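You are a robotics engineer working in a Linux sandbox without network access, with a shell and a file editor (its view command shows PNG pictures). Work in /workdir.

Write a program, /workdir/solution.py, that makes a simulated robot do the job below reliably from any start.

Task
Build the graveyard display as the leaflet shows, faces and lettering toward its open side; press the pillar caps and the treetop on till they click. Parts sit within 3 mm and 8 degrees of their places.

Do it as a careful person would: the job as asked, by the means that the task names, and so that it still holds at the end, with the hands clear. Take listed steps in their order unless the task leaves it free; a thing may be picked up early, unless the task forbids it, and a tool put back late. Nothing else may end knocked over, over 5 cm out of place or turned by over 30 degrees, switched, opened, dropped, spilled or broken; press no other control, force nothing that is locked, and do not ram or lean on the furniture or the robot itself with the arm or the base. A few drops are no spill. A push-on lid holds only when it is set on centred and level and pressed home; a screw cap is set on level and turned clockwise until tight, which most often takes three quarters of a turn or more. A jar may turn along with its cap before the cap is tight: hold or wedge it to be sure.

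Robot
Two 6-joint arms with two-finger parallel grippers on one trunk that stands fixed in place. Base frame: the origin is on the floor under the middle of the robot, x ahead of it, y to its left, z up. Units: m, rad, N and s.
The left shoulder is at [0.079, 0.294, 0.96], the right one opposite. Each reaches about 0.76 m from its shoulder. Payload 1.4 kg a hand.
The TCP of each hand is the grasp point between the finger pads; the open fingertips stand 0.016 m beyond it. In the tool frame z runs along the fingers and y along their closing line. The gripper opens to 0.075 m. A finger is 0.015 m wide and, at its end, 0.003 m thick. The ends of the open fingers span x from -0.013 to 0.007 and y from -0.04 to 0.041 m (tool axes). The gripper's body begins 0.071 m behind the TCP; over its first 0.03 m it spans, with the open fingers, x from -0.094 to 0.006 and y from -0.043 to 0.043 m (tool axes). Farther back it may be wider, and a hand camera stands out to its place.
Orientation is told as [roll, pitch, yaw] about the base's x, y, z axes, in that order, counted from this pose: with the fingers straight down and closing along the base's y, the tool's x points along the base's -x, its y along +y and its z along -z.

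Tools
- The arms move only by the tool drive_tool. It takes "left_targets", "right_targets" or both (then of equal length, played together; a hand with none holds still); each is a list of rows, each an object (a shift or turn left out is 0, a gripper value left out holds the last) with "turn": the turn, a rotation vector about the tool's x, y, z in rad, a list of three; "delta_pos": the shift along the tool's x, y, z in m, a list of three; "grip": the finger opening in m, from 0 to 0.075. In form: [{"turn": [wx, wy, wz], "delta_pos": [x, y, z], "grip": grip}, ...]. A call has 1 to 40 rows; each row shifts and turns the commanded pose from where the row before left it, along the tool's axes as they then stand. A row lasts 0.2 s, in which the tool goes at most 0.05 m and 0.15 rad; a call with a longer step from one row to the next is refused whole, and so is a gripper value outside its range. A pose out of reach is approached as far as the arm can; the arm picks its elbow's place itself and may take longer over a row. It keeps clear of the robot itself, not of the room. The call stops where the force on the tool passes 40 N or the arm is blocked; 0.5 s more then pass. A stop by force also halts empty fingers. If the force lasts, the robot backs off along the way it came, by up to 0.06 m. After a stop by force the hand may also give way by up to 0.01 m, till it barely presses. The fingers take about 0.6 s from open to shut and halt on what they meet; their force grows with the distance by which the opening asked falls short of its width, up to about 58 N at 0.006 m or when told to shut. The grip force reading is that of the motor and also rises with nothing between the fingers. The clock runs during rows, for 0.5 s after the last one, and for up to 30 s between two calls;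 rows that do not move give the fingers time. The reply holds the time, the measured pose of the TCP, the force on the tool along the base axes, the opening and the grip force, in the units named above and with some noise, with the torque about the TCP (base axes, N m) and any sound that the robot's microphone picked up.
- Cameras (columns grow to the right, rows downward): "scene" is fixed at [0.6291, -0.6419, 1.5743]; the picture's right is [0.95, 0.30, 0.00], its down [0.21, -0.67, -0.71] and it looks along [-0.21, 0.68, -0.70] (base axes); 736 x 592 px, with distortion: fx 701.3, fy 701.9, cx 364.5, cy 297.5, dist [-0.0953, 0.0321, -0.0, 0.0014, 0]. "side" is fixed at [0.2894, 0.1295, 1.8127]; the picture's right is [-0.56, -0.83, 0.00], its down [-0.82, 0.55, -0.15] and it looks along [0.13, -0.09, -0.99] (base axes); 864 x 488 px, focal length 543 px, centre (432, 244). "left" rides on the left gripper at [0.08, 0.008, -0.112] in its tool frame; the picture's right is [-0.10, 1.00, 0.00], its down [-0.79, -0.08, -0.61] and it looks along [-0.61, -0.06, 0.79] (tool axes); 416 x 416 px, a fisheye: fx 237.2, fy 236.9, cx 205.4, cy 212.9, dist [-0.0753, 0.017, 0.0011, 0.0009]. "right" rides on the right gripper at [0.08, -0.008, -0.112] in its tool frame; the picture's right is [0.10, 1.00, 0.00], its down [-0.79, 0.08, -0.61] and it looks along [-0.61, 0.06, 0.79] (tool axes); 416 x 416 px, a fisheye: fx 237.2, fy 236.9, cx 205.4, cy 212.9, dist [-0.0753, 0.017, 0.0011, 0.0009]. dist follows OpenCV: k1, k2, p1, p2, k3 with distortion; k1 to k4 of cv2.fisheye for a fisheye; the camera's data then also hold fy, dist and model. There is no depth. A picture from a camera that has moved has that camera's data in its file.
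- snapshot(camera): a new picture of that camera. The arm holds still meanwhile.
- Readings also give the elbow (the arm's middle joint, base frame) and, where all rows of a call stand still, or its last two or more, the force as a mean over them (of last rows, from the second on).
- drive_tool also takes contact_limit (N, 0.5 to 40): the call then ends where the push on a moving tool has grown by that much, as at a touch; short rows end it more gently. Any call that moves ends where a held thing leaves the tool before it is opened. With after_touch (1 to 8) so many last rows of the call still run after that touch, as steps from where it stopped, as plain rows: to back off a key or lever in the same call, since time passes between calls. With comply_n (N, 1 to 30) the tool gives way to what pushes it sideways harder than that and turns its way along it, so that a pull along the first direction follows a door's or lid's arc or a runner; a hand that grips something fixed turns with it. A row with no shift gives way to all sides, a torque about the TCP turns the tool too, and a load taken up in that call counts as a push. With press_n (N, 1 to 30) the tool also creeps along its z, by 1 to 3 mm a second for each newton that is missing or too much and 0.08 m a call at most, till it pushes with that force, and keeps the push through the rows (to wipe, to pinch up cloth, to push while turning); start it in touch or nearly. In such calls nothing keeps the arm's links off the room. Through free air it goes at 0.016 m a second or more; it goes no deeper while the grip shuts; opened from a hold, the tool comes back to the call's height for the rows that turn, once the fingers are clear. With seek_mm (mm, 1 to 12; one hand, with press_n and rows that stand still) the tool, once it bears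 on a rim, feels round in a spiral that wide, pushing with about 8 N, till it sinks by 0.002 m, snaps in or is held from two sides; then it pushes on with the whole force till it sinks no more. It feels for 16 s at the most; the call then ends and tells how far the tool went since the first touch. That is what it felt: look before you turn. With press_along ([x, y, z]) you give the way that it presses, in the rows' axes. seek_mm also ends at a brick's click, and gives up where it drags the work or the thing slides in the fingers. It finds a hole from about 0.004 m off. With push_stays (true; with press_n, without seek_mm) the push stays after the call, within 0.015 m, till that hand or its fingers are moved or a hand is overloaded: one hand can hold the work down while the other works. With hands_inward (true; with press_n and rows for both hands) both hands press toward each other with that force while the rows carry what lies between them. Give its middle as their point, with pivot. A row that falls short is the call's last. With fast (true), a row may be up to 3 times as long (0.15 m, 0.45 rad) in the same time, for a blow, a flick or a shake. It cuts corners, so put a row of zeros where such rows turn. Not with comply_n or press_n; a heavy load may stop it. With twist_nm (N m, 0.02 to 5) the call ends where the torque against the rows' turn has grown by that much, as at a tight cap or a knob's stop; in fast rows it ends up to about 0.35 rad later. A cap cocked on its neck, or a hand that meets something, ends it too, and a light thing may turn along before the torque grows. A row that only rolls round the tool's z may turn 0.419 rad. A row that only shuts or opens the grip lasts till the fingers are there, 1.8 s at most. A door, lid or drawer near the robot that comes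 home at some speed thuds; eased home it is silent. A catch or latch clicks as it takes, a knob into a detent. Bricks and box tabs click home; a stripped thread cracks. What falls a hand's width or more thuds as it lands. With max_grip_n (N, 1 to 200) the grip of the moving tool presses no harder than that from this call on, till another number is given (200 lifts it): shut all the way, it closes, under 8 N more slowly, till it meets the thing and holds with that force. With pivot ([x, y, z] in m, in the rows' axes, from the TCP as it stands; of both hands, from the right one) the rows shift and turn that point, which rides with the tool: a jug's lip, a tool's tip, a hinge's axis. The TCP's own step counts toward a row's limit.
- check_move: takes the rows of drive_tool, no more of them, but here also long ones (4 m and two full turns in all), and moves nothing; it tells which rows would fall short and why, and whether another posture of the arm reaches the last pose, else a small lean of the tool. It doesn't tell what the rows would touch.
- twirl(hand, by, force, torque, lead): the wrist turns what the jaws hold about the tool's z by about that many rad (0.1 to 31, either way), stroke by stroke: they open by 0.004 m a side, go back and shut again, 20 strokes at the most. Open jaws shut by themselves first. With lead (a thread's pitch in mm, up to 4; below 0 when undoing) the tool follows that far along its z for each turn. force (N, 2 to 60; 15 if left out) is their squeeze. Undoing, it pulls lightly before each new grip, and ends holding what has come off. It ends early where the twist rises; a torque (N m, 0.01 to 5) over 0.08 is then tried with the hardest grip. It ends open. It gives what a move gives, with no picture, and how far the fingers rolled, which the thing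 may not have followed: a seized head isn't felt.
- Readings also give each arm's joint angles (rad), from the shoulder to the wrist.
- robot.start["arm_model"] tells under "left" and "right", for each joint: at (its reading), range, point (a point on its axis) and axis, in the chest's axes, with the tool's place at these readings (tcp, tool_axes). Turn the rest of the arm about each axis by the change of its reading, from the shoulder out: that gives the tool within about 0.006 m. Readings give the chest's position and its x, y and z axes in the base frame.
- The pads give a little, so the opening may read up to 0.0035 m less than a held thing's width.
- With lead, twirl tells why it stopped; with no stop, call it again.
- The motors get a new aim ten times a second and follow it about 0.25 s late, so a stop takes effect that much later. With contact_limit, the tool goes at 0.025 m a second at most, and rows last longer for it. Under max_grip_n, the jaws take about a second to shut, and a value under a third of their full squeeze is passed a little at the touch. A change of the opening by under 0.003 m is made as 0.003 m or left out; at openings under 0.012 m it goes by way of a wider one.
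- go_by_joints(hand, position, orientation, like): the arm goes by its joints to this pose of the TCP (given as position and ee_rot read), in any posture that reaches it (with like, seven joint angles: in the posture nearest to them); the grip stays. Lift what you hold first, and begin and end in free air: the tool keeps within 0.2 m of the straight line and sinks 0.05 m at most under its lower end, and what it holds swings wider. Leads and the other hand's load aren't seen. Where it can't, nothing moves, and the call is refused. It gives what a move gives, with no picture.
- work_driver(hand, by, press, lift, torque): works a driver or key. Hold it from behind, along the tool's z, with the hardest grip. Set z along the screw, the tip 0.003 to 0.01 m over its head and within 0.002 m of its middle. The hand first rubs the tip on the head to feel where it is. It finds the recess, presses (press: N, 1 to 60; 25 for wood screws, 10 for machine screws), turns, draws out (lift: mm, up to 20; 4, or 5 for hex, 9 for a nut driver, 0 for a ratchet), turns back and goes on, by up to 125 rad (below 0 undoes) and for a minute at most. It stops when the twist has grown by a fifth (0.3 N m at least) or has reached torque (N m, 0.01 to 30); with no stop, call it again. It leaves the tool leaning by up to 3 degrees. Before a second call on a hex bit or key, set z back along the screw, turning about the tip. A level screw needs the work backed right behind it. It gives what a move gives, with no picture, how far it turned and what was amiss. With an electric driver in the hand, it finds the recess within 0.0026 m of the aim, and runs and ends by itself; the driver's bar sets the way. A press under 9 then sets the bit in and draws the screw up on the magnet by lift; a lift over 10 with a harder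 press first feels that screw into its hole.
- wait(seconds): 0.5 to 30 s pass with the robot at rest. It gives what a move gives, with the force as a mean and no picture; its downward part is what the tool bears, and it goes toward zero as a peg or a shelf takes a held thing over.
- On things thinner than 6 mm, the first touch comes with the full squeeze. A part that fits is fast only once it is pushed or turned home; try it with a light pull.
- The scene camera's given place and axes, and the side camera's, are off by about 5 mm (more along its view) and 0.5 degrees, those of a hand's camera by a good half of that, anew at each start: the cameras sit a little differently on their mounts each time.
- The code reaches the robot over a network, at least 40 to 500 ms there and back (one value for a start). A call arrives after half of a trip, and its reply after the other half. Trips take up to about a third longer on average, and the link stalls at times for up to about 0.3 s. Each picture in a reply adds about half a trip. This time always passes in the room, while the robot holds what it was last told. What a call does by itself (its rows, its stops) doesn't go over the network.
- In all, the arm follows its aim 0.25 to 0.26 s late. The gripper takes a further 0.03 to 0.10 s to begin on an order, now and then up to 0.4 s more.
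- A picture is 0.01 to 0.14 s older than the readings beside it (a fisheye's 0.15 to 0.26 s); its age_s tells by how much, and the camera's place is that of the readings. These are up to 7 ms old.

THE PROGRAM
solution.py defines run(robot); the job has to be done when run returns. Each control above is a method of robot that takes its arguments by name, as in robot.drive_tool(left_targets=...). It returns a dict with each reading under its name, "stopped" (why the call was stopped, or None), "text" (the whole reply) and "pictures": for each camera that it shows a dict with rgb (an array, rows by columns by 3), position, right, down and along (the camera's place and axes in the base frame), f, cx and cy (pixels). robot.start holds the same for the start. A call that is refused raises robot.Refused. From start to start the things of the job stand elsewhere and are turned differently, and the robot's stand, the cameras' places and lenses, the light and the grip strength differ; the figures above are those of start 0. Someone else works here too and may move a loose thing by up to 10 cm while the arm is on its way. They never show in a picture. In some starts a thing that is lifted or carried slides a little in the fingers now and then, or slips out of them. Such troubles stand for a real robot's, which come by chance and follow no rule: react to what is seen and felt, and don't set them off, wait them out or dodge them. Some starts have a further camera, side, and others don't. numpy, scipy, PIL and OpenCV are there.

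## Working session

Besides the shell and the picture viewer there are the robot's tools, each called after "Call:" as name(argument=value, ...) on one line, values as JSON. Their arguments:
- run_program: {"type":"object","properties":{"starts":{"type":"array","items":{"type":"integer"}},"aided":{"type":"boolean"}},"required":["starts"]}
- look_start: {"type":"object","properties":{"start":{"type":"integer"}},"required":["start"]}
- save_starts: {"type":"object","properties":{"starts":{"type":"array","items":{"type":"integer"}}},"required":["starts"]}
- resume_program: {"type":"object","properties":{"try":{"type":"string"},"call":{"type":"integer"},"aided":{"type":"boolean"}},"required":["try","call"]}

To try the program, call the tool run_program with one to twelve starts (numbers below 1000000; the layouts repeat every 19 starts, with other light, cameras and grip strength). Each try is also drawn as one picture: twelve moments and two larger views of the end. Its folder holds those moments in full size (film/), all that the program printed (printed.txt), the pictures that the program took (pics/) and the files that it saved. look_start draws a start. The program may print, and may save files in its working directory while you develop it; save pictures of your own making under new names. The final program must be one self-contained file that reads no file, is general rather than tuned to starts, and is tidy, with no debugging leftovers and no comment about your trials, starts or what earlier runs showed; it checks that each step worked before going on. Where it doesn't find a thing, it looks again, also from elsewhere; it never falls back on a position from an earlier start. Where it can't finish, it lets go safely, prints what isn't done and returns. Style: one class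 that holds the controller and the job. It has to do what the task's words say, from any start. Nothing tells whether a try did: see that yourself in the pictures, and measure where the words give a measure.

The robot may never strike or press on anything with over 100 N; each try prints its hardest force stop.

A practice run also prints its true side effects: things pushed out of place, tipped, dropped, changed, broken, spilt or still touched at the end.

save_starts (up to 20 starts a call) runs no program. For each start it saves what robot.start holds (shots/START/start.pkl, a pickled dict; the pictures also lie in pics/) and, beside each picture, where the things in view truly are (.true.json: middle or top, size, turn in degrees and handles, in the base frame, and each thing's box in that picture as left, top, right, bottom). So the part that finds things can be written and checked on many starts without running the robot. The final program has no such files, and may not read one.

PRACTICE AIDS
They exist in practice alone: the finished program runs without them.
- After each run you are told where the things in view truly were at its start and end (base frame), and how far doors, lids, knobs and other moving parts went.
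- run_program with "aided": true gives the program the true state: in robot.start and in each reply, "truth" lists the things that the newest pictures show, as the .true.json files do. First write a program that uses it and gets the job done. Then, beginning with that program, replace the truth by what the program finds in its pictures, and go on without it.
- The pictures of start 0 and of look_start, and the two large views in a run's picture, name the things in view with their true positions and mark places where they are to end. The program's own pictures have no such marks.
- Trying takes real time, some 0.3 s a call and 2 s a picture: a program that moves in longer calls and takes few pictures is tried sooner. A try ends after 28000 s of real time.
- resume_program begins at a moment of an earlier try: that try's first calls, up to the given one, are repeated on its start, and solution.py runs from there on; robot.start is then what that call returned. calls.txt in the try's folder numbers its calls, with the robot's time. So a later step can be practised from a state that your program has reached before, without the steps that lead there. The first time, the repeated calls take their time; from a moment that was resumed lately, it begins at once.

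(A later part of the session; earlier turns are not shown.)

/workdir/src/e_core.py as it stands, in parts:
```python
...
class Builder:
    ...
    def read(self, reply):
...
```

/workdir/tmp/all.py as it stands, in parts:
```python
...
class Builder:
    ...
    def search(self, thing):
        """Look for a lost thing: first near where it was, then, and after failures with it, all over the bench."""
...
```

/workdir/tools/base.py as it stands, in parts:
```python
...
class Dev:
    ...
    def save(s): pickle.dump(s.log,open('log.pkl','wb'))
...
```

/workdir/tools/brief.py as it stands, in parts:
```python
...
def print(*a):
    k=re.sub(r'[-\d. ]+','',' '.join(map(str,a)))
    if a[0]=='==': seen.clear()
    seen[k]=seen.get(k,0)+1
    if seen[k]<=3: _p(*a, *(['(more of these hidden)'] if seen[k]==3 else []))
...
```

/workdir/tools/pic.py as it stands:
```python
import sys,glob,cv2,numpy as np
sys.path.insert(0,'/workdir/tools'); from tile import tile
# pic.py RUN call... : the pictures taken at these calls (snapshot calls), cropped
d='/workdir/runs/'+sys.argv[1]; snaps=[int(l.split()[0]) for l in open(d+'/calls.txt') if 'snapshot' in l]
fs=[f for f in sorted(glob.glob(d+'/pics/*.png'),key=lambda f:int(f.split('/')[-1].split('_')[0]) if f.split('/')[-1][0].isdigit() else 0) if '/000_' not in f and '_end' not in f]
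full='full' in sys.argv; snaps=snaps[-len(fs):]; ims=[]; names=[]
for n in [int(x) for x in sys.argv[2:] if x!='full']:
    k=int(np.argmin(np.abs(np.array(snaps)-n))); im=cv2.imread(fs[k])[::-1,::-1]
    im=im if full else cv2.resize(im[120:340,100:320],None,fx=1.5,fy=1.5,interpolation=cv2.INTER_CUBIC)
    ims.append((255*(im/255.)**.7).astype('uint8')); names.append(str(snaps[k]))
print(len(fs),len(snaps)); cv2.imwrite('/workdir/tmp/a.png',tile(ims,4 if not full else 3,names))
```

```bash
cd /workdir && cat src/d_grasps.py
```

```text
# ---------------------------------------------------------------- room for the arm

def row_of_balls(start, end, radius, count):
    return np.c_[np.linspace(start, end, count), np.full(count, radius)] * MM


def finger_balls(fine):
    """Balls (x, y, z, radius) that cover the finger on the tool's +y side when the hand is shut."""
    tip, stem = hand_shape(1, 0).solids[:2]
    groups = [(skin(model([tip]), 0.0035 if fine else 0.01), 0), (skin(model([stem]), 0.009 if fine else 0.02), 1.5 * MM)]
    return np.vstack([np.c_[points, np.full(len(points), radius)] for points, radius in groups]
                     + [row_of_balls((-70, y, -67), (-96, y, -67), 6, 4) for y in (8, 20)]
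                     + [row_of_balls((-44, 0.6 * y, -29), (-78, y, -57), 4, 6 if fine else 4) for y in (7, 20)])


FINGER_BALLS = {fine: finger_balls(fine) for fine in (False, True)}
PALM_BALLS = np.vstack([row_of_balls((-2, y, -81), (-88, y, -81), 12, 6) for y in (-34, -12, 12, 34)]
                       + [row_of_balls((-44, 0, -100), (-44, 0, -175), 32, 4), row_of_balls((-82, 0, -98), (0, 0, 0), 18, 1)])
LINK_BALLS = [(1, row_of_balls((0, 0, 130), (0, 0, 264), 42, 4)), (2, row_of_balls((-55, 0, 30), (-60, 0, 245), 38, 7)),
              (3, row_of_balls((0, 0, 40), (-62, 0, 68), 43, 2))]
WRIST_SWAY = np.float32(7 * MM)


def hand_balls(sides, gap, fine):
    """Balls that cover the hand, with the camera as it sits on the given sides, in the tool's frame."""
    finger = FINGER_BALLS[fine] + [0, gap / 2, 0, 0]
    cameras = [row_of_balls((-10, 0, -112), (75, 8 * side, -121), 8, 9) for side in sides]
    cameras += [row_of_balls((88.5, 9 * side, -123), (0, 0, 0), 17, 1) for side in sides]
    return np.vstack([finger, finger * [1, -1, 1, 1], PALM_BALLS] + cameras)


def lowest_of_hand(tools, gaps):
    """Roughly, the height of the hand's lowest point in each of many poses."""
    ups, fingers = tools[:, 2], np.array([(6.3, 2.7, 15.5), (-4.8, 2.7, 15.5), (-20.9, 5.3, -4.3), (-100, 22, -63)]) * MM
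    heights = ups[:, ::2] @ fingers[:, ::2].T - np.abs(ups[:, 1:2]) * (fingers[:, 1] + gaps[:, None] / 2)
    return ups[:, 3] + np.minimum(heights.min(1), ups[:, :3] @ (0.0885, 0, -0.123) - 0.02)


def carried(places, balls):
    """The middles of the balls for each of many poses, as x, y and z tables."""
    rows = np.moveaxis(places[:, :3], 1, 0).astype(np.float32)
    return rows @ np.c_[balls[:, :3], np.ones(len(balls))].T.astype(np.float32)


def make_obstacle(shape, place, margin=0.0):
    solids = moved(shape.solids, place)
    lows, highs = (np.array([pick(part.corners, 0) for part in solids]) for pick in (np.min, np.max))
    return Record(solids=solids, lows=lows, highs=highs, margin=margin)


def clearance(middles, radii, obstacles, horizon=0.02):
    """For each row of balls, the least room between them and the obstacles, up to a horizon."""
    room = np.full(middles.shape[1], horizon)
    low, high = (middles - radii).min(2), (middles + radii).max(2)
    for obstacle in obstacles:
        reach = horizon + obstacle.margin
        start, end = obstacle.lows.min(0)[:, None] - reach, obstacle.highs.max(0)[:, None] + reach
        rows = np.flatnonzero(np.all((high > start) & (low < end), 0))
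        if not len(rows):
            continue
        near = middles[:, rows]
        row, ball = np.nonzero(np.all((near + radii > start[..., None]) & (near - radii < end[..., None]), 0))
        points = near[:, row, ball]
        gaps = np.full(len(row), reach)
        for part, start, end in zip(obstacle.solids, obstacle.lows, obstacle.highs):
            boxed = np.maximum(start[:, None] - points, points - end[:, None]).max(0) - radii[ball]
            close = np.flatnonzero(boxed < gaps)
            outside = (part.normals @ points[:, close] - part.offsets[:, None]).max(0) - radii[ball[close]]
            gaps[close] = np.minimum(gaps[close], np.maximum(outside, boxed[close]))
        np.minimum.at(room, rows[row], gaps - obstacle.margin)
    return room


# ---------------------------------------------------------------- grasps

PAD_SPOTS = np.array([(-0.5, 0, 10.5), (-2, 0, 4), (0.3, 0, 13.5)]) * MM
PAD_EDGE = np.array([4.5, 0, 11]) * MM
OPENING = 9 * MM
WIDE = 75 * MM
STAND_OFF = 45 * MM
HOVER = 26 * MM
FINGERTIPS = np.array([0.75, 0, 15.5]) * MM
FORK = np.array([0, -1.5, 20.5]) * MM
FORK_PRESSES = np.array([pose(FORK, hand_turn(yaw * DEG, 15 * DEG)) @ pose(-FINGERTIPS) for yaw in (0, 180, 50, 230, 117, 297)])
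FENCE_HOLDS = np.array([pose((x, 0, 0.039), hand_turn(yaw * DEG, tilt * DEG)) @ pose(-PAD_SPOTS[0])
                        for x, yaw, tilt in product((-0.03, 0, 0.03), (0, 180), (0, 20, 40))])
PAST_TWIGS = [((0, 0, z), closing + 180 * (tilt > 0), tilt, 17)
              for z, closing, tilt in product((4, 6), range(-6, 10, 3), (-57, -54, -51, -48, -34, -31, 70, 73, 76, 79))]
FENCE_LEANS = (0, -8, 8, -14, 14, -19, 19, -23, 23, -26, 26, -30, 30)
SLOT_LEAN = 15 * DEG
SOFT_PINCH = 2.2 * MM
HARD_SQUEEZE = 42
IN_PLANE = np.array([True, False, True, False, True, False])
OVERHANG = 16.5 * MM
RAKE = 50 * MM


def pad_spots(kind):
    """Where on the pads a kind may be held. The pads' very ends would squeeze a rod out."""
    return PAD_SPOTS[:{"fence": 1, "trunk": 2}.get(kind.name, 3)]


def room_round(kind, tools, gaps, back):
    """The room that the fingers, opened so wide and drawn back so far, have beside the thing that they pinch."""
    room, own = np.zeros(len(tools)), [make_obstacle(kind.bulk, np.eye(4))]
    for gap in np.unique(gaps):
        balls, alike = hand_balls((-1, 1), gap, True), np.flatnonzero(gaps == gap)
        for rows in np.array_split(alike, 1 + len(alike) // 300):
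            room[rows] = clearance(carried(tools[rows] @ pose(-Z * back), balls), balls[:, 3], own, 0.002)
    return room


def make_grasps(kind, families):
    """A table of pinches by family and variant. Any variant of a family leaves the thing held alike.

    A family gives the hold and poses askew to it from which the thing settles into it, the width, and the spot on the pads."""
    tools, widths, spots = (np.array(column) for column in zip(*families))
    kept = room_round(kind, tools[:, 0], widths, 0) > -1.6 * MM
    tools, widths, spots = tools[kept], widths[kept], spots[kept]
    skews = np.linalg.norm(np.cross(tools[:, :, :3, 1], tools[:, :1, :3, 1]), axis=-1)
    openings = widths[:, None] + OPENING + np.round(12 * skews) * 2 * MM
    middles = tools[:, 0, :3, 3] + (tools[:, 0, :3, :3] @ spots[..., None])[..., 0]
    costs = (spots[:, 2:] > 12 * MM) + skews / (8 * DEG) + (skews / 0.36) ** 6 + (8 + 60 * skews) * np.abs(middles[:, :1])
    costs += 250 * np.abs(middles[:, 1:2]) * (kind.name != "plinth")
    if kind.name == "fence":
        hidden_post = np.abs(tools[:, :1, 0] @ CAMERA_MOUNTS[1][:, 3]) < 0.095
        costs += np.where(widths[:, None] < 10 * MM, 1.2 * hidden_post, np.where(skews < 0.01, 0, np.inf))
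    for column, back in product(range(tools.shape[1]), (0, 0.012, 0.026)):
        rows = np.flatnonzero(np.isfinite(costs[:, 0] + costs[:, column]))
        room = room_round(kind, tools[rows, column], openings[rows, column], back)
        costs[rows, column] += np.where(room > 0.3 * MM, 2 - room / MM, np.inf)
    kept = np.isfinite(costs[:, 0])
    columns = np.tile(np.arange(tools.shape[1]), kind.turns)
    spins = np.repeat([pose(rotation=rot_z(2 * np.pi * k / kind.turns)) for k in range(kind.turns)], tools.shape[1], 0)
    return Record(tools=spins @ tools[kept][:, columns], held=spins @ tools[kept, :1], openings=openings[kept][:, columns],
                  costs=costs[kept][:, columns], widths=widths[kept], spots=spots[kept], leaning=columns > 0, spins=spins)


def edge_pinches():
    """Holds for a fence that lies flat: across its height, with the lowest corner of the fingertips just over the ground."""
    for x, bearing, tilt in product((-0.04, -0.02, 0, 0.02, 0.04), (0, 180), range(-10, 51, 10)):
        attitude = rot_x(90 * DEG) @ hand_turn(bearing * DEG, tilt * DEG)
        corner = max(np.array([(6.3, 0, 15.5), (-4.8, 0, 15.5), (-10.9, 0, 9.3)]) * MM, key=attitude[1].dot)
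        yield (x, 0, 0.022), attitude, 44 * MM, corner - attitude[1] * 1.2 * MM


def grasp_table(kind):
    """The usual ways to pinch a kind."""
    if not kind.grasps:
        leans, pinches = FENCE_LEANS if kind.name == "fence" else (0,), PAST_TWIGS * (kind.name == "treetop")
        for middle, yaw, width in kind.pinches:
            yaws = np.arange(12, 372, 15) if yaw is None else np.arange(yaw, yaw + 360, 90 if kind.turns == 4 else 180)
            pinches += product([middle], yaws[yaws - yaws[0] < 360 / kind.turns], range(-180, 180, 10), [width])
        holds = [(np.multiply(middle, MM), hand_turn((closing - 90) * DEG, tilt * DEG), width * MM, spot)
                 for (middle, closing, tilt, width), spot in product(pinches, pad_spots(kind))]
        holds += edge_pinches() if kind.name == "fence" else []
        kind.grasps = make_grasps(kind, [([pose(middle, rot_x(lean * DEG) @ attitude) @ pose(-spot) for lean in leans], width, spot)
                                         for middle, attitude, width, spot in holds])
    return kind.grasps


def ledges(holder):
    """Poses of a fence that lies on a block with its top edge standing out over a side, in the block's frame."""
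    size = holder.solids[0].corners.max(0)
    for side in range(4):
        ahead, across = (size[1], size[0]) if side % 2 == 0 else (size[0], size[1])
        for along in (-0.03, 0, 0.03) if across > 0.06 else (0,):
            yield pose(rotation=rot_z(side * 90 * DEG)) @ pose((along, 0.044 - OVERHANG - ahead, size[2] + 2 * MM), rot_x(90 * DEG))


def settled_lines(kind, yaw, lines):
    """For fingers that close askew along these lines of a thing's frame: the lines along which they end up holding it."""
    bearings = np.arctan2(lines[:, 1], lines[:, 0])
    if yaw is not None:
        bearings -= wrap(bearings - yaw * DEG, np.pi / 2 if kind.turns == 4 else np.pi)
    return np.c_[np.cos(bearings), np.sin(bearings), np.zeros(len(lines))]


def with_hold(grasps, hold, width, spot):
    """The table with a hand's present hold as its first family."""
    tools, row = grasps.spins @ hold, np.zeros(len(grasps.spins))
    first = dict(tools=tools, held=tools, openings=row + width + OPENING, costs=row, widths=width, spots=spot)
    return Record(leaning=grasps.leaning, **{name: np.concatenate([[value], getattr(grasps, name)]) for name, value in first.items()})


def make_move(arm, grasps, family, variant):
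    return Record(arm=arm, width=grasps.widths[family], spot=grasps.spots[family],
                  grasp=grasps.tools[family, variant], held=grasps.held[family, variant],
                  opening=grasps.openings[family, variant], leaning=grasps.leaning[variant])


def approaches(tools, rise):
    """The tool poses, and poses on the ways to them along the fingers and from above."""
    return np.array([tools] + [way for k in (0.4, 1) for way in (tools @ pose(-Z * k * STAND_OFF), pose(Z * k * rise) @ tools)])


def resting(shape, rotation, x, y, floor=TABLE):
    """The pose of a shape that is turned so and lies on a floor with its middle over x, y."""
    middle = rotation @ shape.middle
    return pose((x - middle[0], y - middle[1], floor - (shape.corners @ rotation[2]).min()), rotation)
```

```bash
cd /workdir && sed -n 250,372p src/g_plan.py; cat tools/dry.py; ls runs | tail -30; cat tools/lines.sh; cat tools/brief.py
```

```text
            for k in np.argsort(costs)[:30]:
                if np.isfinite(costs[k]) and self.room_for(arm, postures[:, k], gaps[0], obstacles).min() > 2 * MM:
                    moves.append(Record(arm=arm, thing=thing, cost=costs[k], seat=None, tool=tools[k].copy(), width=arm.gap,
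                                        held=inverse(thing.place)))
        return min(moves, key=lambda move: move.cost, default=None)

    def raking(self, thing):
        """A move that slides a part nearer, or into the open, with the shut fingertips hooked behind one of its sides."""
        place, obstacles, chance, count, moves = self.where(thing), self.obstacles([thing]), self.chance, 600, []
        points, middle = apply(place, thing.kind.points), apply(place, thing.shape.middle)
        own, tools = [make_obstacle(thing.kind.bulk, place)], np.tile(np.eye(4), (count, 1, 1))
        for arm, side in product(self.arms, [side for side in np.vstack([place.T[:3, :3], -place.T[:3, :3]]) if abs(side[2]) < 0.7]):
            outward, spoke = (middle - arm.root.place[:3, 3]) * [1, 1, 0], side * np.max((points - middle) @ side)
            shift = -RAKE * side * [1, 1, 0] / norm(side[:2])
            depth = apply(inverse(self.where(self.rack)), middle + shift)[1]
            if depth < -0.22:
                continue
            angles = chance.uniform((-0.8, -1.1, -np.pi), (0.8, 0, np.pi), (count, 3)) + X * np.arctan2(outward[1], outward[0])
            tools[:, :3, :3] = Rotation.from_euler("ZYZ", angles).as_matrix() @ DOWNWARD
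            tools[:, :3, 3] = middle + spoke - 8 * MM * shift / RAKE - tools[:, :3, :3] @ FINGERTIPS
            tools[:, 2, 3] += np.abs(tools[:, 2, :2]) @ (5.5 * MM, 2.7 * MM) - MM
            postures, strain = self.strain(arm, np.concatenate([approaches(tools, STAND_OFF), [pose(shift + Z * 2 * MM) @ tools]]))
            blocked = -clearance((points + Z * 2 * MM + np.outer([0.3, 1], shift)[:, None]).transpose(2, 0, 1), np.zeros(len(points)),
                                 obstacles, 0.005).sum()
            roomy = clearance((middle + shift)[:, None, None], np.zeros(1), obstacles, 0.05)[0]
            costs = (0.3 * strain.max(0) + 60 * (norm(outward + shift) + max(depth, 0) - roomy) + 300 * blocked
                     + chance.exponential(0.2 * thing.failures))
            costs[lowest_of_hand(tools, np.zeros(count)) < TABLE] = np.inf
            for k in np.argsort(costs)[:100]:
                if np.isfinite(costs[k]) and self.room_for(arm, postures[:1, k], 0, own)[0] > 1.5 * MM:
                    if self.room_for(arm, postures[:, k], 0, obstacles).min() > 0.5 * MM:
                        moves.append(Record(arm=arm, grasp=inverse(place) @ shifted(tools[k], Z * 4 * MM), opening=0, shift=shift,
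                                            cost=costs[k]))
                        break
        return min(moves, key=lambda move: move.cost, default=None)

    def cheapest(self, grasps, source, stops, ends, obstacles):
        for _ in range(60):
            layers = [(ends, np.zeros(len(ends)))]
            onward = [np.min([end.best for end in ends], 0)]
            for _ in range(3 if stops else 0):
                layers.append((stops, np.array([((stop.settles or stop).best + onward[-1]).min() + 2 for stop in stops])))
                onward.append(np.min([stop.best + value for stop, value in zip(*layers[-1])], 0))
            totals = [(source.best + cost).min() for cost in onward]
            if not np.isfinite(min(totals)):
                return None
            station, moves, sure = source, [], True
            for level in range(int(np.argmin(totals)), -1, -1):
                index, family = np.unravel_index((station.best + onward[level]).argmin(), station.best.shape)
                stations, values = layers[level]
                target = stations[np.argmin([other.best[index, family] for other in stations] + values)]
                taking, putting = (s.costs[index, family].argmin() for s in (station, target))
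                move = make_move(self.arms[index], grasps, family, taking)
                move.cost, move.lift, move.seat = min(totals), station.rise, target.seat
                move.tool = target.place @ grasps.tools[family, putting]
                moves.append(move)
                for one, variant, beyond in ((station, taking, onward[level]), (target, putting, station.best)):
                    if not one.checked[index, family, variant]:
                        sure = False
                        self.check_station(one, grasps, index, beyond[index], obstacles)
                station = target.settles or target
            if sure:
                return moves[0]
        return None

    def waypoints(self, arm, ends):
        """Random postures to pass through between two others, with the hand drawn back, up and in."""
        share, lift, fold = self.chance.random((3, 130, 1))
        nodes = ends[0] + np.clip(2 * share - 0.5, 0, 1) * (ends[1] - ends[0])
        tools = arm_frames(arm.side, nodes[:60])[:, 6]
        inward = -tools[:, :3, 3] * [1, 1, 0] / np.linalg.norm(tools[:, :2, 3], axis=1, keepdims=True)
        back, rise, drawn = self.chance.random((3, 60, 1)) ** 2
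        tools[:, :3, 3] += 0.14 * rise * Z + 0.16 * drawn * inward - 0.06 * back * tools[:, :3, 2]
        nodes += lift ** 2 * [0, -0.9, 0, 0, 0, 0] + (1.3 * fold - 0.3) * lift * [0, -0.4, 0.9, -0.6, 0, 0]
        nodes[:60] = solve_arm(arm.side, tools)[0]
        nodes[100:] += self.chance.normal(size=(30, 6)) * [0.2, 0.1, 0.1, 0.3, 0.3, 0.4]
        nodes[:, 2] = np.maximum(nodes[:, 2], ELBOW_BEND + 0.3)
        return np.clip(nodes, JOINT_LOW + 0.12, JOINT_HIGH - 0.12)

    def route(self, arm, goal, gap, strictness):
        """Postures that lead to the goal posture clear of everything, or None."""
        ends, other = np.array([self.posture(arm), goal]), self.other(arm)
        obstacles = self.obstacles([arm.held]) + [self.arm_obstacle(other, self.posture(other), other.gap, 0.03)]
        load = apply(arm.held.place, arm.held.kind.points) if arm.held else None
        weights = np.array([0.5, 0.5, 0.4, 0.25, 0.2, 0.08])

        def room_at(postures, late):
            """The room in each posture, with the fingers as they are now or, late on the way, as they are to be."""
            room = np.zeros(len(postures))
            for chosen, width in ((~late, arm.gap), (late, gap)):
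                if chosen.any():
                    room[chosen] = self.room_for(arm, postures[chosen], width, obstacles, False, load, 0.03)
            return room

        def lack(postures):
            """How much of the wanted room each posture lacks; no end of it where there is too little."""
            distances = np.linalg.norm((postures[:, None] - ends) * weights, axis=-1)
            wanted = np.minimum(0.028, (at_ends + 0.35 * distances).min(1))
            room = room_at(postures, distances[:, 1] < distances[:, 0])
            lacking = np.maximum(wanted - room, 0) + 0.12 * self.exposure(arm, postures)
            return np.where(room < np.minimum(strictness * wanted, wanted) - 2.5 * MM, 100, lacking)

        at_ends = room_at(ends, np.array([False, True]))
        nodes = self.waypoints(arm, ends)
        nodes = np.vstack([ends, nodes[lack(nodes) < 0.03 * (1 - strictness)]])
        lengths = np.linalg.norm((nodes[:, None] - nodes) * weights, axis=-1)
        costs, unchecked = lengths + 0.04, np.ones(lengths.shape, bool)
        for tries in range(100):
            total, before = shortest_path(costs + 0.01 * tries * unchecked, indices=1, return_predecessors=True)
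            if total[0] > 100:
                return None
            path = [0]
            while path[-1] != 1:
                path.append(before[path[-1]])
            legs = [leg for leg in zip(path, path[1:]) if unchecked[leg]]
            if not legs:
                return nodes[path]
            for a, b in legs:
                postures = np.linspace(nodes[a], nodes[b], int(lengths[a, b] / 0.012) + 2)
                costs[a, b] = costs[b, a] = costs[a, b] + 15 * lack(postures).max()
                unchecked[a, b] = unchecked[b, a] = False
        return None

exec(open('/workdir/tools/off.py').read())
os.chdir('/workdir/tmp/out')
class Dry(Dev):
    quiet=True
    def follow(s,arm,path,rest=0,free=True,**o):
        arm.angles=arm.command=path[-1]; s.robot.n+=1
        if o.get('grip') is not None: arm.gap=o['grip']
        return {'stopped':None}
    def send(s,arm,commands,grip=None,**o):
        if grip is not None: arm.gap=grip if grip>.003 or not s.width else s.width; arm.gap=arm.gap if grip else s.width; arm.squeeze=20
    width=0
    def pinch(s,thing,move):
        s.width=move.width
        try: Builder.pinch(s,thing,move)
        finally: s.width=0
    def draw_out(s,*a): pass
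    def snapshot(s,arm): return None
    def track(s,*a): return True
    def track_held(s,*a): pass
    def screened(s,*a): return False
    def watch_plinth(s,v): return True
    def notice_gaps(s,v): pass
    def inspect(s,t):
        if t.signs[36]>t.signs[0]+.3 and t.kind.name=='headstone': t.place=t.place@FACE_SPINS[36]
        t.faced=True
    def audit(s): pass
    def size_up(s,t): t.sized=True
    def search(s,t): t.searches+=1
    def keep(s,tag): pass
    def click(s,*a): return True
    def insert(s,thing,seat,move):
        arm=move.arm; goal=s.seat_pose(seat)@pose(rotation=s.seat_pose(seat)[:3,:3].T@(move.tool@inverse(move.held))[:3,:3])@inverse(thing.place)
        s.travel(arm,shifted(goal,Z*(seat.depth+HOVER))); s.check_room(arm,goal,move.width,[thing]); s.glide(arm,goal); thing.fast=seat.kind.name=='cap'
    def note(s,what,*a):
        if what=='trouble':
            s.log.append((str(a[0]) if type(a[0]) is RuntimeError else __import__('traceback').format_exc(-3))+':'+(s.busy.kind.name if s.busy else ''))
            if len(s.log)>s.stop: raise KeyboardInterrupt
        if what=='plan': s.costs.append((a[1],a[2].cost))
        if what in('plan','trouble','drag','handle','fork') and not s.quiet: Dev.note(s,what,*a)
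def dry(run,n=None,quiet=True,stop=8,go=True):
    fs=sorted(glob.glob(f'/workdir/runs/{run}/state_*.pkl')); f=[x for x in fs if int(x[-8:-4])>=25][0] if n is None else [x for x in fs if int(x[-8:-4])<=n][-1]
    s=restored(Dry,NoRobot(),f); s.quiet,s.log,s.costs,s.stop,s.surveyed=quiet,[],[],stop,True
    for a in s.arms:
        if 'fixed' in run: a.angles=a.command=s.readings_for(a,pose((0.28,0.45*a.side,0.98),hand_turn(0,15*DEG))); a.parked=True
    for t in s.things: t.failures=0 if n is None else t.failures; t.setbacks=0
    if not go: return s
    t0=time.process_time()
    try: s.build()
    except KeyboardInterrupt: print('gave up at',next(x.name for x in SEATS if not s.done(x)))
    print(run,'moves',len(s.costs),'drags',s.drags,'cpu %.0f'%(time.process_time()-t0),dict(Counter(s.log)),[(n,round(float(c))) for n,c in s.costs if c>4],flush=True)
    return s
RUNS={k:f'fixed{k}' for k in range(19)}
def why(s,t,st=None,top=6):
    g=grasp_table(t.kind); st=st or s.source_station(t,g); obs=s.obstacles([t]); names=['beam','furn']+[x.kind.name for x in s.things if x is not t and not x.lost]
    print(t.kind.name,f1(st.place[:3,3]*1e3),'up',f1(st.place[2,:3]),'yaw %.0f'%(yaw_of(st.place)/DEG),'hopeful',np.isfinite(st.costs).sum((1,2)))
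    for i,arm in enumerate(s.arms):
        I=np.argwhere(np.isfinite(st.costs[i])); I=I[s.chance.permutation(len(I))[:400]]; rows=[]
        for f,v in I:
            T=st.place@g.tools[f,v]; P,strain=s.strain(arm,approaches(T[None],st.rise)[:,0]); rows.append((s.room_for(arm,P,g.openings[f,v],obs).min()-9*np.isinf(strain.max()),f,v,T,P,strain))
        rows.sort(key=lambda r:-r[0]); seen=set()
        for r,f,v,T,P,strain in rows:
            k=(round(lean_of(T),1),round(np.arctan2(T[1,2],T[0,2]),1))
            if k in seen or len(seen)>=top: continue
            seen.add(k); own=s.room_for(arm,P,g.openings[f,v],[])
            print('  ',arm.name,'tilt %.0f bear %.0f z%.0f'%(180-lean_of(T)/DEG,np.arctan2(T[1,2],T[0,2])/DEG,apply(g.held[f,v],g.spots[f])[2]*1e3),'strain %.1f %.1f'%(strain[0],strain.max()),'tab %.1f'%(own.min()*1e3),[(n,round(float(q.min())*1e3),int(q.argmin())) for n,o in zip(names,obs) for q in [s.room_for(arm,P,g.openings[f,v],[o])] if q.min()<min(own.min()-1e-4,.003)][:3])
def route_why(s,arm,goal,gap):
    other=s.other(arm); names=['beam','furn']+[x.kind.name for x in s.things if x is not arm.held and not x.lost]+['other']
    obs=s.obstacles([arm.held])+[s.arm_obstacle(other,s.posture(other),other.gap,0.03)]; load=apply(arm.held.place,arm.held.kind.points) if arm.held else None
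    for nm,q in (('start',s.posture(arm)),('goal',goal)):
        T=arm.root.place@arm_frames(arm.side,q)[6]; own=s.room_for(arm,q[None],gap,[],False,load,.03)[0]
        print('   ',arm.name,nm,f1(T[:3,3]*1e3),'tilt %.0f'%(180-lean_of(T)/DEG),q.round(2),'held' if arm.held else '','gap %.0f own %.0f'%(gap*1e3,own*1e3),[(n,round(float(r)*1e3)) for n,o in zip(names,obs) for r in s.room_for(arm,q[None],gap,[o],False,load,.03) if r<min(own,.02)-1e-4])
def _route(s,arm,goal,gap,strictness):
    r=Builder.route(s,arm,goal,gap,strictness)
    if r is None and strictness<.31 and len(s.log)<2: route_why(s,arm,goal,gap)
    return r
Dry.route=_route
if __name__=='__main__' and 'dry.py' in sys.argv[0]:
    for k in [int(x) for x in sys.argv[1:] if x!='v'] or RUNS: dry(RUNS[k],quiet='v' not in sys.argv)
end17
end18
end2
end3
end4
end5
end6
end7
end8
end9
fixed
fixed0
fixed1
fixed10
fixed11
fixed12
fixed13
fixed14
fixed15
fixed16
fixed17
fixed18
fixed2
fixed3
fixed4
fixed5
fixed6
fixed7
fixed8
fixed9
#!/bin/bash
# lines.sh RUN from to
awk -v a=$2 -v b=$3 'NF>1 && $1+0>=a && $1+0<=b' /workdir/runs/$1/printed.txt | sed 's/  */ /g' | cut -c1-${4:-130}
import sys,re,glob
# usage: brief.py RUNPREFIX [level]
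lev=int(sys.argv[2]) if len(sys.argv)>2 else 1
_p=print; seen={}
def print(*a):
    k=re.sub(r'[-\d. ]+','',' '.join(map(str,a)))
    if a[0]=='==': seen.clear()
    seen[k]=seen.get(k,0)+1
    if seen[k]<=3: _p(*a, *(['(more of these hidden)'] if seen[k]==3 else []))
for d in sorted(glob.glob(f'/workdir/runs/{sys.argv[1]}*')):
    n=0; print('==',d.split('/')[-1]); tb=False; late=False; plans=0; plan=None
    for l in open(d+'/printed.txt'):
        l=re.sub(' +',' ',l.rstrip()); w=l.split()
        if l.startswith('Traceback'): tb=True
        if tb and w and 'END' not in l: print(l[:150]); continue
        if len(w)<2: continue
        if w[1]=='try': n+=1
        elif w[1]=='PLAN':
            n=0; late=True; plans+=1; plan=re.sub(r'cpu\d+ ','',l)[:115]
            if lev: print(plan); plan=None
        elif w[1]=='PLACED':
            if lev and (w[-1] in('True','False')) or 'False' in w: print('  ',n,l[:120])
        elif w[1] in('TROUBLE','!','END','GAP') or w[0] in('Not','The') or (w[1]=='FOUND' and late and lev) or (lev and w[1] in('DRAG','FACED','handle','fork')):
            if w[1]=='!' and 'snap' in l: continue
            if plan and w[1] in('TROUBLE','!'): print(plan); plan=None
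            print('  ',l[:150], f'plans {plans}' if w[1]=='END' else '')
```

```bash
cd /workdir && grep -h "PLAN" runs/087_start1014/printed.txt | head -12 | cut -c1-200; grep -n "plan" tools/dev.py | head; ls -d runs/06[689]* runs/087* runs/07[23]* | wc -l
```

```text
36 PLAN t124 cpu32 aside mound [427.9 -89.0] right cost 0.4 to [395.3 19.3] tilts 10 10 w24 z20 lean False
49 PLAN t167 cpu33 aside pillar [496.6 -81.2] right cost 0.4 to [289.1 55.0] tilts 10 10 w18 z24 lean False
65 PLAN t200 cpu43 aside ghost [448.1 21.1] right cost 0.6 to [331.7 97.2] tilts 0 0 w22 z20 lean False
79 PLAN t243 cpu46 aside cap [531.0 -117.7] right cost 3.1 to [648.6 -307.0] tilts 30 30 w23 z7 lean False
101 PLAN t291 cpu49 yellow pumpkin [622.8 -225.9] right cost 4.0 to yellow pumpkin tilts 30 30 w23 z8 lean False
121 PLAN t328 cpu51 orange pumpkin [559.4 -240.0] right cost 1.2 to orange pumpkin tilts 0 0 w30 z11 lean False
142 PLAN t375 cpu53 mound [395.1 18.2] right cost 3.7 to mound tilts 20 20 w32 z19 lean False
162 PLAN t413 cpu56 cross [773.7 -138.1] right cost 9.7 to cross tilts 69 68 w12 z54 lean True
172 PLAN t436 cpu56 cross [777.2 -141.2] right cost 6.9 to cross tilts 69 65 w12 z54 lean False
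243 PLAN t562 cpu58 aside cross [544.7 -83.9] right cost 3.9 to [599.2 -258.1] tilts 64 64 w12 z53 lean False
263 PLAN t613 cpu67 cross [586.6 -264.2] right cost 24.7 to [370.7 33.6] tilts 28 28 w28 z42 lean False
283 PLAN t672 cpu78 cross [370.0 33.9] left cost 21.8 to [434.7 32.4] tilts 1 1 w28 z42 lean False
86:        elif what == 'plan':
72
```

```bash
cd /workdir && cat > tmp/t400.py <<'E'
import glob,re,collections
rows=[]
for d in sorted(glob.glob('/workdir/runs/0[5-8][0-9]_*')):
    if int(d.split('/')[-1][:3])<58: continue
    try: L=open(d+'/printed.txt').read().split('\n')
    except: continue
    cur=None
    for l in L:
        w=l.split()
        if len(w)<2: continue
        if w[1]=='PLAN':
            m=re.search(r'cpu\d+ (.*?) \[.*?\] (left|right) cost ([\d.]+) to (.*?) tilts (\d+) (\d+)',re.sub(' +',' ',l))
            cur=None
            if m and not m[4].startswith('[') :
                cur=dict(run=d.split('/')[-1],call=w[0],seat=m[4],tilt=int(m[6]),n=0,fail=False,cost=float(m[3])); rows.append(cur)
        elif cur and w[1]=='try': cur['n']+=1
        elif cur and w[1]=='TROUBLE' and 'does not go in' in l: cur['fail']=True
by=collections.defaultdict(list)
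for r in rows:
    if r['n']==0: continue
    k=[x for x in ('cross','headstone','doll','ghost','trunk','pillar','fence','cap','treetop','mound','pumpkin','slot') if x in r['seat']]
    by[(k[0] if k else r['seat'],min(r['tilt']//15*15,75))].append(r)
for k in sorted(by):
    v=by[k]; print(k,len(v),'fail',sum(r['fail'] for r in v),'mean tries %.1f'%(sum(r['n'] for r in v)/len(v)), [(r['run'][:3]+r['run'][9:],r['call'],r['tilt']) for r in v if r['fail']][:6] )
print([(r['run'][:3]+r['run'][9:],r['tilt'],r['n'],r['fail']) for r in rows if r['seat']=='cross' and r['tilt']>45 and r['n']])
E
python tmp/t400.py
```

```text
('cap', 0) 248 fail 0 mean tries 1.0 []
('cap', 15) 83 fail 0 mean tries 1.3 []
('cross', 15) 15 fail 0 mean tries 1.2 []
('cross', 30) 68 fail 2 mean tries 2.0 [('064235', '240', 30), ('064238', '176', 38)]
('cross', 45) 3 fail 0 mean tries 2.0 []
('cross', 60) 18 fail 12 mean tries 11.2 [('062216', '185', 64), ('063216', '187', 64), ('064235', '162', 66), ('064254', '171', 65), ('064273', '165', 64), ('064292', '174', 64)]
('doll', 0) 53 fail 0 mean tries 1.0 []
('doll', 15) 23 fail 0 mean tries 1.0 []
('doll', 30) 21 fail 0 mean tries 1.3 []
('fence', 0) 107 fail 1 mean tries 1.3 [('058215', '796', 10)]
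('fence', 15) 61 fail 0 mean tries 1.2 []
('fence', 30) 87 fail 0 mean tries 1.2 []
('fence', 45) 7 fail 0 mean tries 1.9 []
('ghost', 0) 45 fail 0 mean tries 1.1 []
('ghost', 15) 20 fail 0 mean tries 1.0 []
('ghost', 30) 29 fail 0 mean tries 1.3 []
('headstone', 0) 19 fail 0 mean tries 1.3 []
('headstone', 15) 28 fail 0 mean tries 1.8 []
('headstone', 30) 39 fail 0 mean tries 1.4 []
('headstone', 45) 6 fail 2 mean tries 6.8 [('058214', '195', 45), ('066309', '214', 48)]
('mound', 0) 44 fail 0 mean tries 1.2 []
('mound', 15) 31 fail 0 mean tries 1.6 []
('mound', 30) 16 fail 0 mean tries 1.6 []
('pillar', 0) 154 fail 0 mean tries 1.3 []
('pillar', 15) 108 fail 0 mean tries 1.2 []
('pillar', 30) 81 fail 1 mean tries 1.7 [('0871014', '650', 40)]
('pillar', 45) 7 fail 1 mean tries 1.4 [('068313', '401', 54)]
('pumpkin', 0) 141 fail 0 mean tries 1.1 []
('pumpkin', 15) 9 fail 0 mean tries 1.0 []
('pumpkin', 30) 33 fail 0 mean tries 1.1 []
('slot', 0) 9 fail 1 mean tries 2.2 [('058213', '485', 4)]
('slot', 15) 4 fail 1 mean tries 3.8 [('058213', '424', 15)]
('treetop', 30) 1 fail 0 mean tries 1.0 []
('treetop', 45) 53 fail 5 mean tries 2.3 [('058214', '721', 48), ('058214', '834', 48), ('066309', '779', 48), ('066309', '872', 48), ('066309', '990', 51)]
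('treetop', 60) 33 fail 0 mean tries 1.3 []
('trunk', 0) 3 fail 0 mean tries 1.0 []
('trunk', 15) 11 fail 0 mean tries 1.3 []
('trunk', 30) 69 fail 1 mean tries 2.1 [('064237', '293', 40)]
('trunk', 45) 4 fail 1 mean tries 7.0 [('0871013', '373', 53)]
('trunk', 75) 4 fail 0 mean tries 1.8 []
[('062216', 64, 15, True), ('063216', 64, 15, True), ('064235', 66, 15, True), ('064254', 65, 15, True), ('064273', 64, 15, True), ('064292', 64, 14, True), ('064292', 60, 9, False), ('066311', 68, 15, True), ('069330', 66, 15, True), ('07211', 60, 1, False), ('07212', 50, 1, False), ('0725', 60, 1, False), ('07315', 50, 1, False), ('07317', 60, 7, False), ('07320', 50, 4, False), ('0871014', 65, 14, True), ('0871014', 60, 5, False), ('0871033', 67, 15, True), ('0871052', 64, 15, True), ('0871071', 69, 15, True), ('0871071', 60, 1, False)]
```

```bash
cd /workdir && tools/lines.sh 087_start1014 162 200 170; python tools/pic.py 087_start1014 174 176 2>&1 | tail -2; ls runs/087_start1014/pics | awk -F_ '$1>=160 && $1<=260' | grep png | tr '\n' ' '
```

```text
162 plinth q0.09 s0.9 b0.79 
162 mound q0.14 s1.3 b0.48 
162 PLACED mound [0.1 0.1 0.1 -0.5 0.9 0.1] True
162 PLAN t413 cpu56 cross [773.7 -138.1] right cost 9.7 to cross tilts 69 68 w12 z54 lean True
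164 cross q0.12 s1.7 b0.12 
166 landed [-0.0 -0.6 0.1 0.1 -0.2 0.2] [-4.6 -0.8 1.5]
167 grip 11.8 of 12.0, 16.5 N
169 pull 2.50 11.50 13.30 [6.5 2.1 23.4 0.6 -2.7 0.3]
172 cross q0.17 s3.7 b1.00 held [55.1 0.0 29.4]
172 PLAN t436 cpu56 cross [777.2 -141.2] right cost 6.9 to cross tilts 69 65 w12 z54 lean False
174 plinth q0.12 s2.1 b0.67 
174 cross q0.22 s3.3 b1.00 held [54.5 0.6 31.9]
176 hover [-1.3 0.0 6.5] aside [0.0 0.0] F 0.47
177 cross q0.20 s2.9 b1.00 held [54.3 0.3 32.7]
179 hover [1.7 0.5 0.6] aside [0.0 0.0] F 0.2
180 try [3.5 2.3 -0.7] aside [0.0 0.0] F 3.0
183 hover [-0.7 -0.0 0.7] aside [0.0 0.0] F -0.2
184 try [2.3 1.4 -0.7] aside [0.0 0.0] F 1.7
187 hover [0.6 0.1 0.8] aside [0.2 0.2] F 0.5
188 try [3.4 1.0 -0.7] aside [0.2 0.2] F 2.6
191 hover [-2.4 -0.7 -0.5] aside [-0.2 -1.0] F 0.3
194 hover [0.5 -1.5 0.3] aside [-0.2 -1.0] F 1.4
195 try [2.2 -0.3 -0.7] aside [-0.2 -1.0] F 2.2
198 hover [0.5 1.2 6.7] aside [0.2 1.2] F 0.31
199 cross q0.17 s2.6 b1.00 held [53.9 0.4 32.9]
282 282
161_right.png 164_right.png 169_right.png 173_right.png 175_right.png 180_right.png 183_right.png 186_right.png 191_right.png 194_right.png 197_right.png 205_right.png 207_right.png 211_right.png 234_right.png 259_right.png 
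```

```bash
cd /workdir && cat tools/pic.py; python - <<'E'
from PIL import Image
ims=[Image.open(f'/workdir/runs/087_start1014/pics/{n}_right.png').convert('RGB').resize((624,624)) for n in (175,180)]
W=Image.new('RGB',(1248,624)); [W.paste(i,(624*k,0)) for k,i in enumerate(ims)]; W.save('tmp/a.png')
E
ls runs/087_start1014/film; sed -n 172,186p runs/087_start1014/calls.txt | cut -c1-200
```

```text
import sys,glob,cv2,numpy as np
sys.path.insert(0,'/workdir/tools'); from tile import tile
# pic.py RUN call... : the pictures taken at these calls (snapshot calls), cropped
d='/workdir/runs/'+sys.argv[1]; snaps=[int(l.split()[0]) for l in open(d+'/calls.txt') if 'snapshot' in l]
fs=[f for f in sorted(glob.glob(d+'/pics/*.png'),key=lambda f:int(f.split('/')[-1].split('_')[0]) if f.split('/')[-1][0].isdigit() else 0) if '/000_' not in f and '_end' not in f]
full='full' in sys.argv; snaps=snaps[-len(fs):]; ims=[]; names=[]
for n in [int(x) for x in sys.argv[2:] if x!='full']:
    k=int(np.argmin(np.abs(np.array(snaps)-n))); im=cv2.imread(fs[k])[::-1,::-1]
    im=im if full else cv2.resize(im[120:340,100:320],None,fx=1.5,fy=1.5,interpolation=cv2.INTER_CUBIC)
    ims.append((255*(im/255.)**.7).astype('uint8')); names.append(str(snaps[k]))
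print(len(fs),len(snaps)); cv2.imwrite('/workdir/tmp/a.png',tile(ims,4 if not full else 3,names))
00_0s.png
01_64s.png
02_124s.png
03_252s.png
04_395s.png
05_612s.png
06_965s.png
07_1200s.png
08_1479s.png
09_1821s.png
10_2240s.png
11_2694s.png
172 436.5 s snapshot
173 441.8 s drive_tool
174 442.1 s snapshot
175 444.0 s drive_tool
176 447.1 s drive_tool
177 447.3 s snapshot
178 448.9 s drive_tool
179 451.5 s drive_tool
180 453.3 s drive_tool
181 454.5 s drive_tool
182 455.9 s drive_tool
183 458.5 s drive_tool
184 460.3 s drive_tool
185 461.4 s drive_tool
186 462.8 s drive_tool
```

View /workdir/tmp/a.png

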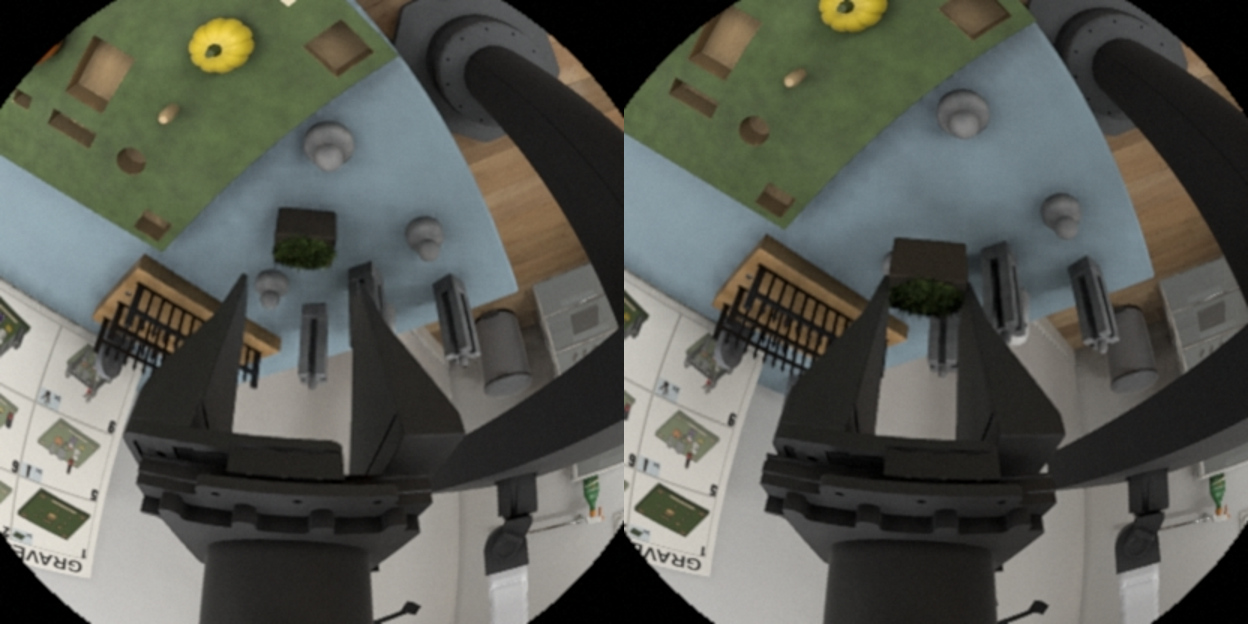

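```bash
cd /workdir && python tools/pic.py 087_start1014 174 177 199 full; grep -n "cross" src/b_things.py src/b_shapes.py | cut -c1-220
```

```text
282 282
src/b_things.py:33:def cross_shape():
src/b_things.py:184:    make_kind("cross", cross_shape(), 2, upright_pinches([26, 41, 51], 90, 8) + upright_pinches([26, 53], 0, 12)
src/b_things.py:216:    ("yellow pumpkin", -36, -42, 16), ("orange pumpkin", 42, -6, 16), ("mound", 4, 4, 4), ("cross", 42, 38, 4),
src/b_things.py:226:SLOTS += [make_seat(kind + " slot", kind, x, 0, 4, 9, base="stand") for kind, x in (("headstone", -51.9), ("cross", 7.5), ("trunk", 61.8))]
src/b_shapes.py:102:    normals = np.cross(triangles[:, 1] - triangles[:, 0], triangles[:, 2] - triangles[:, 0]) / 2
```

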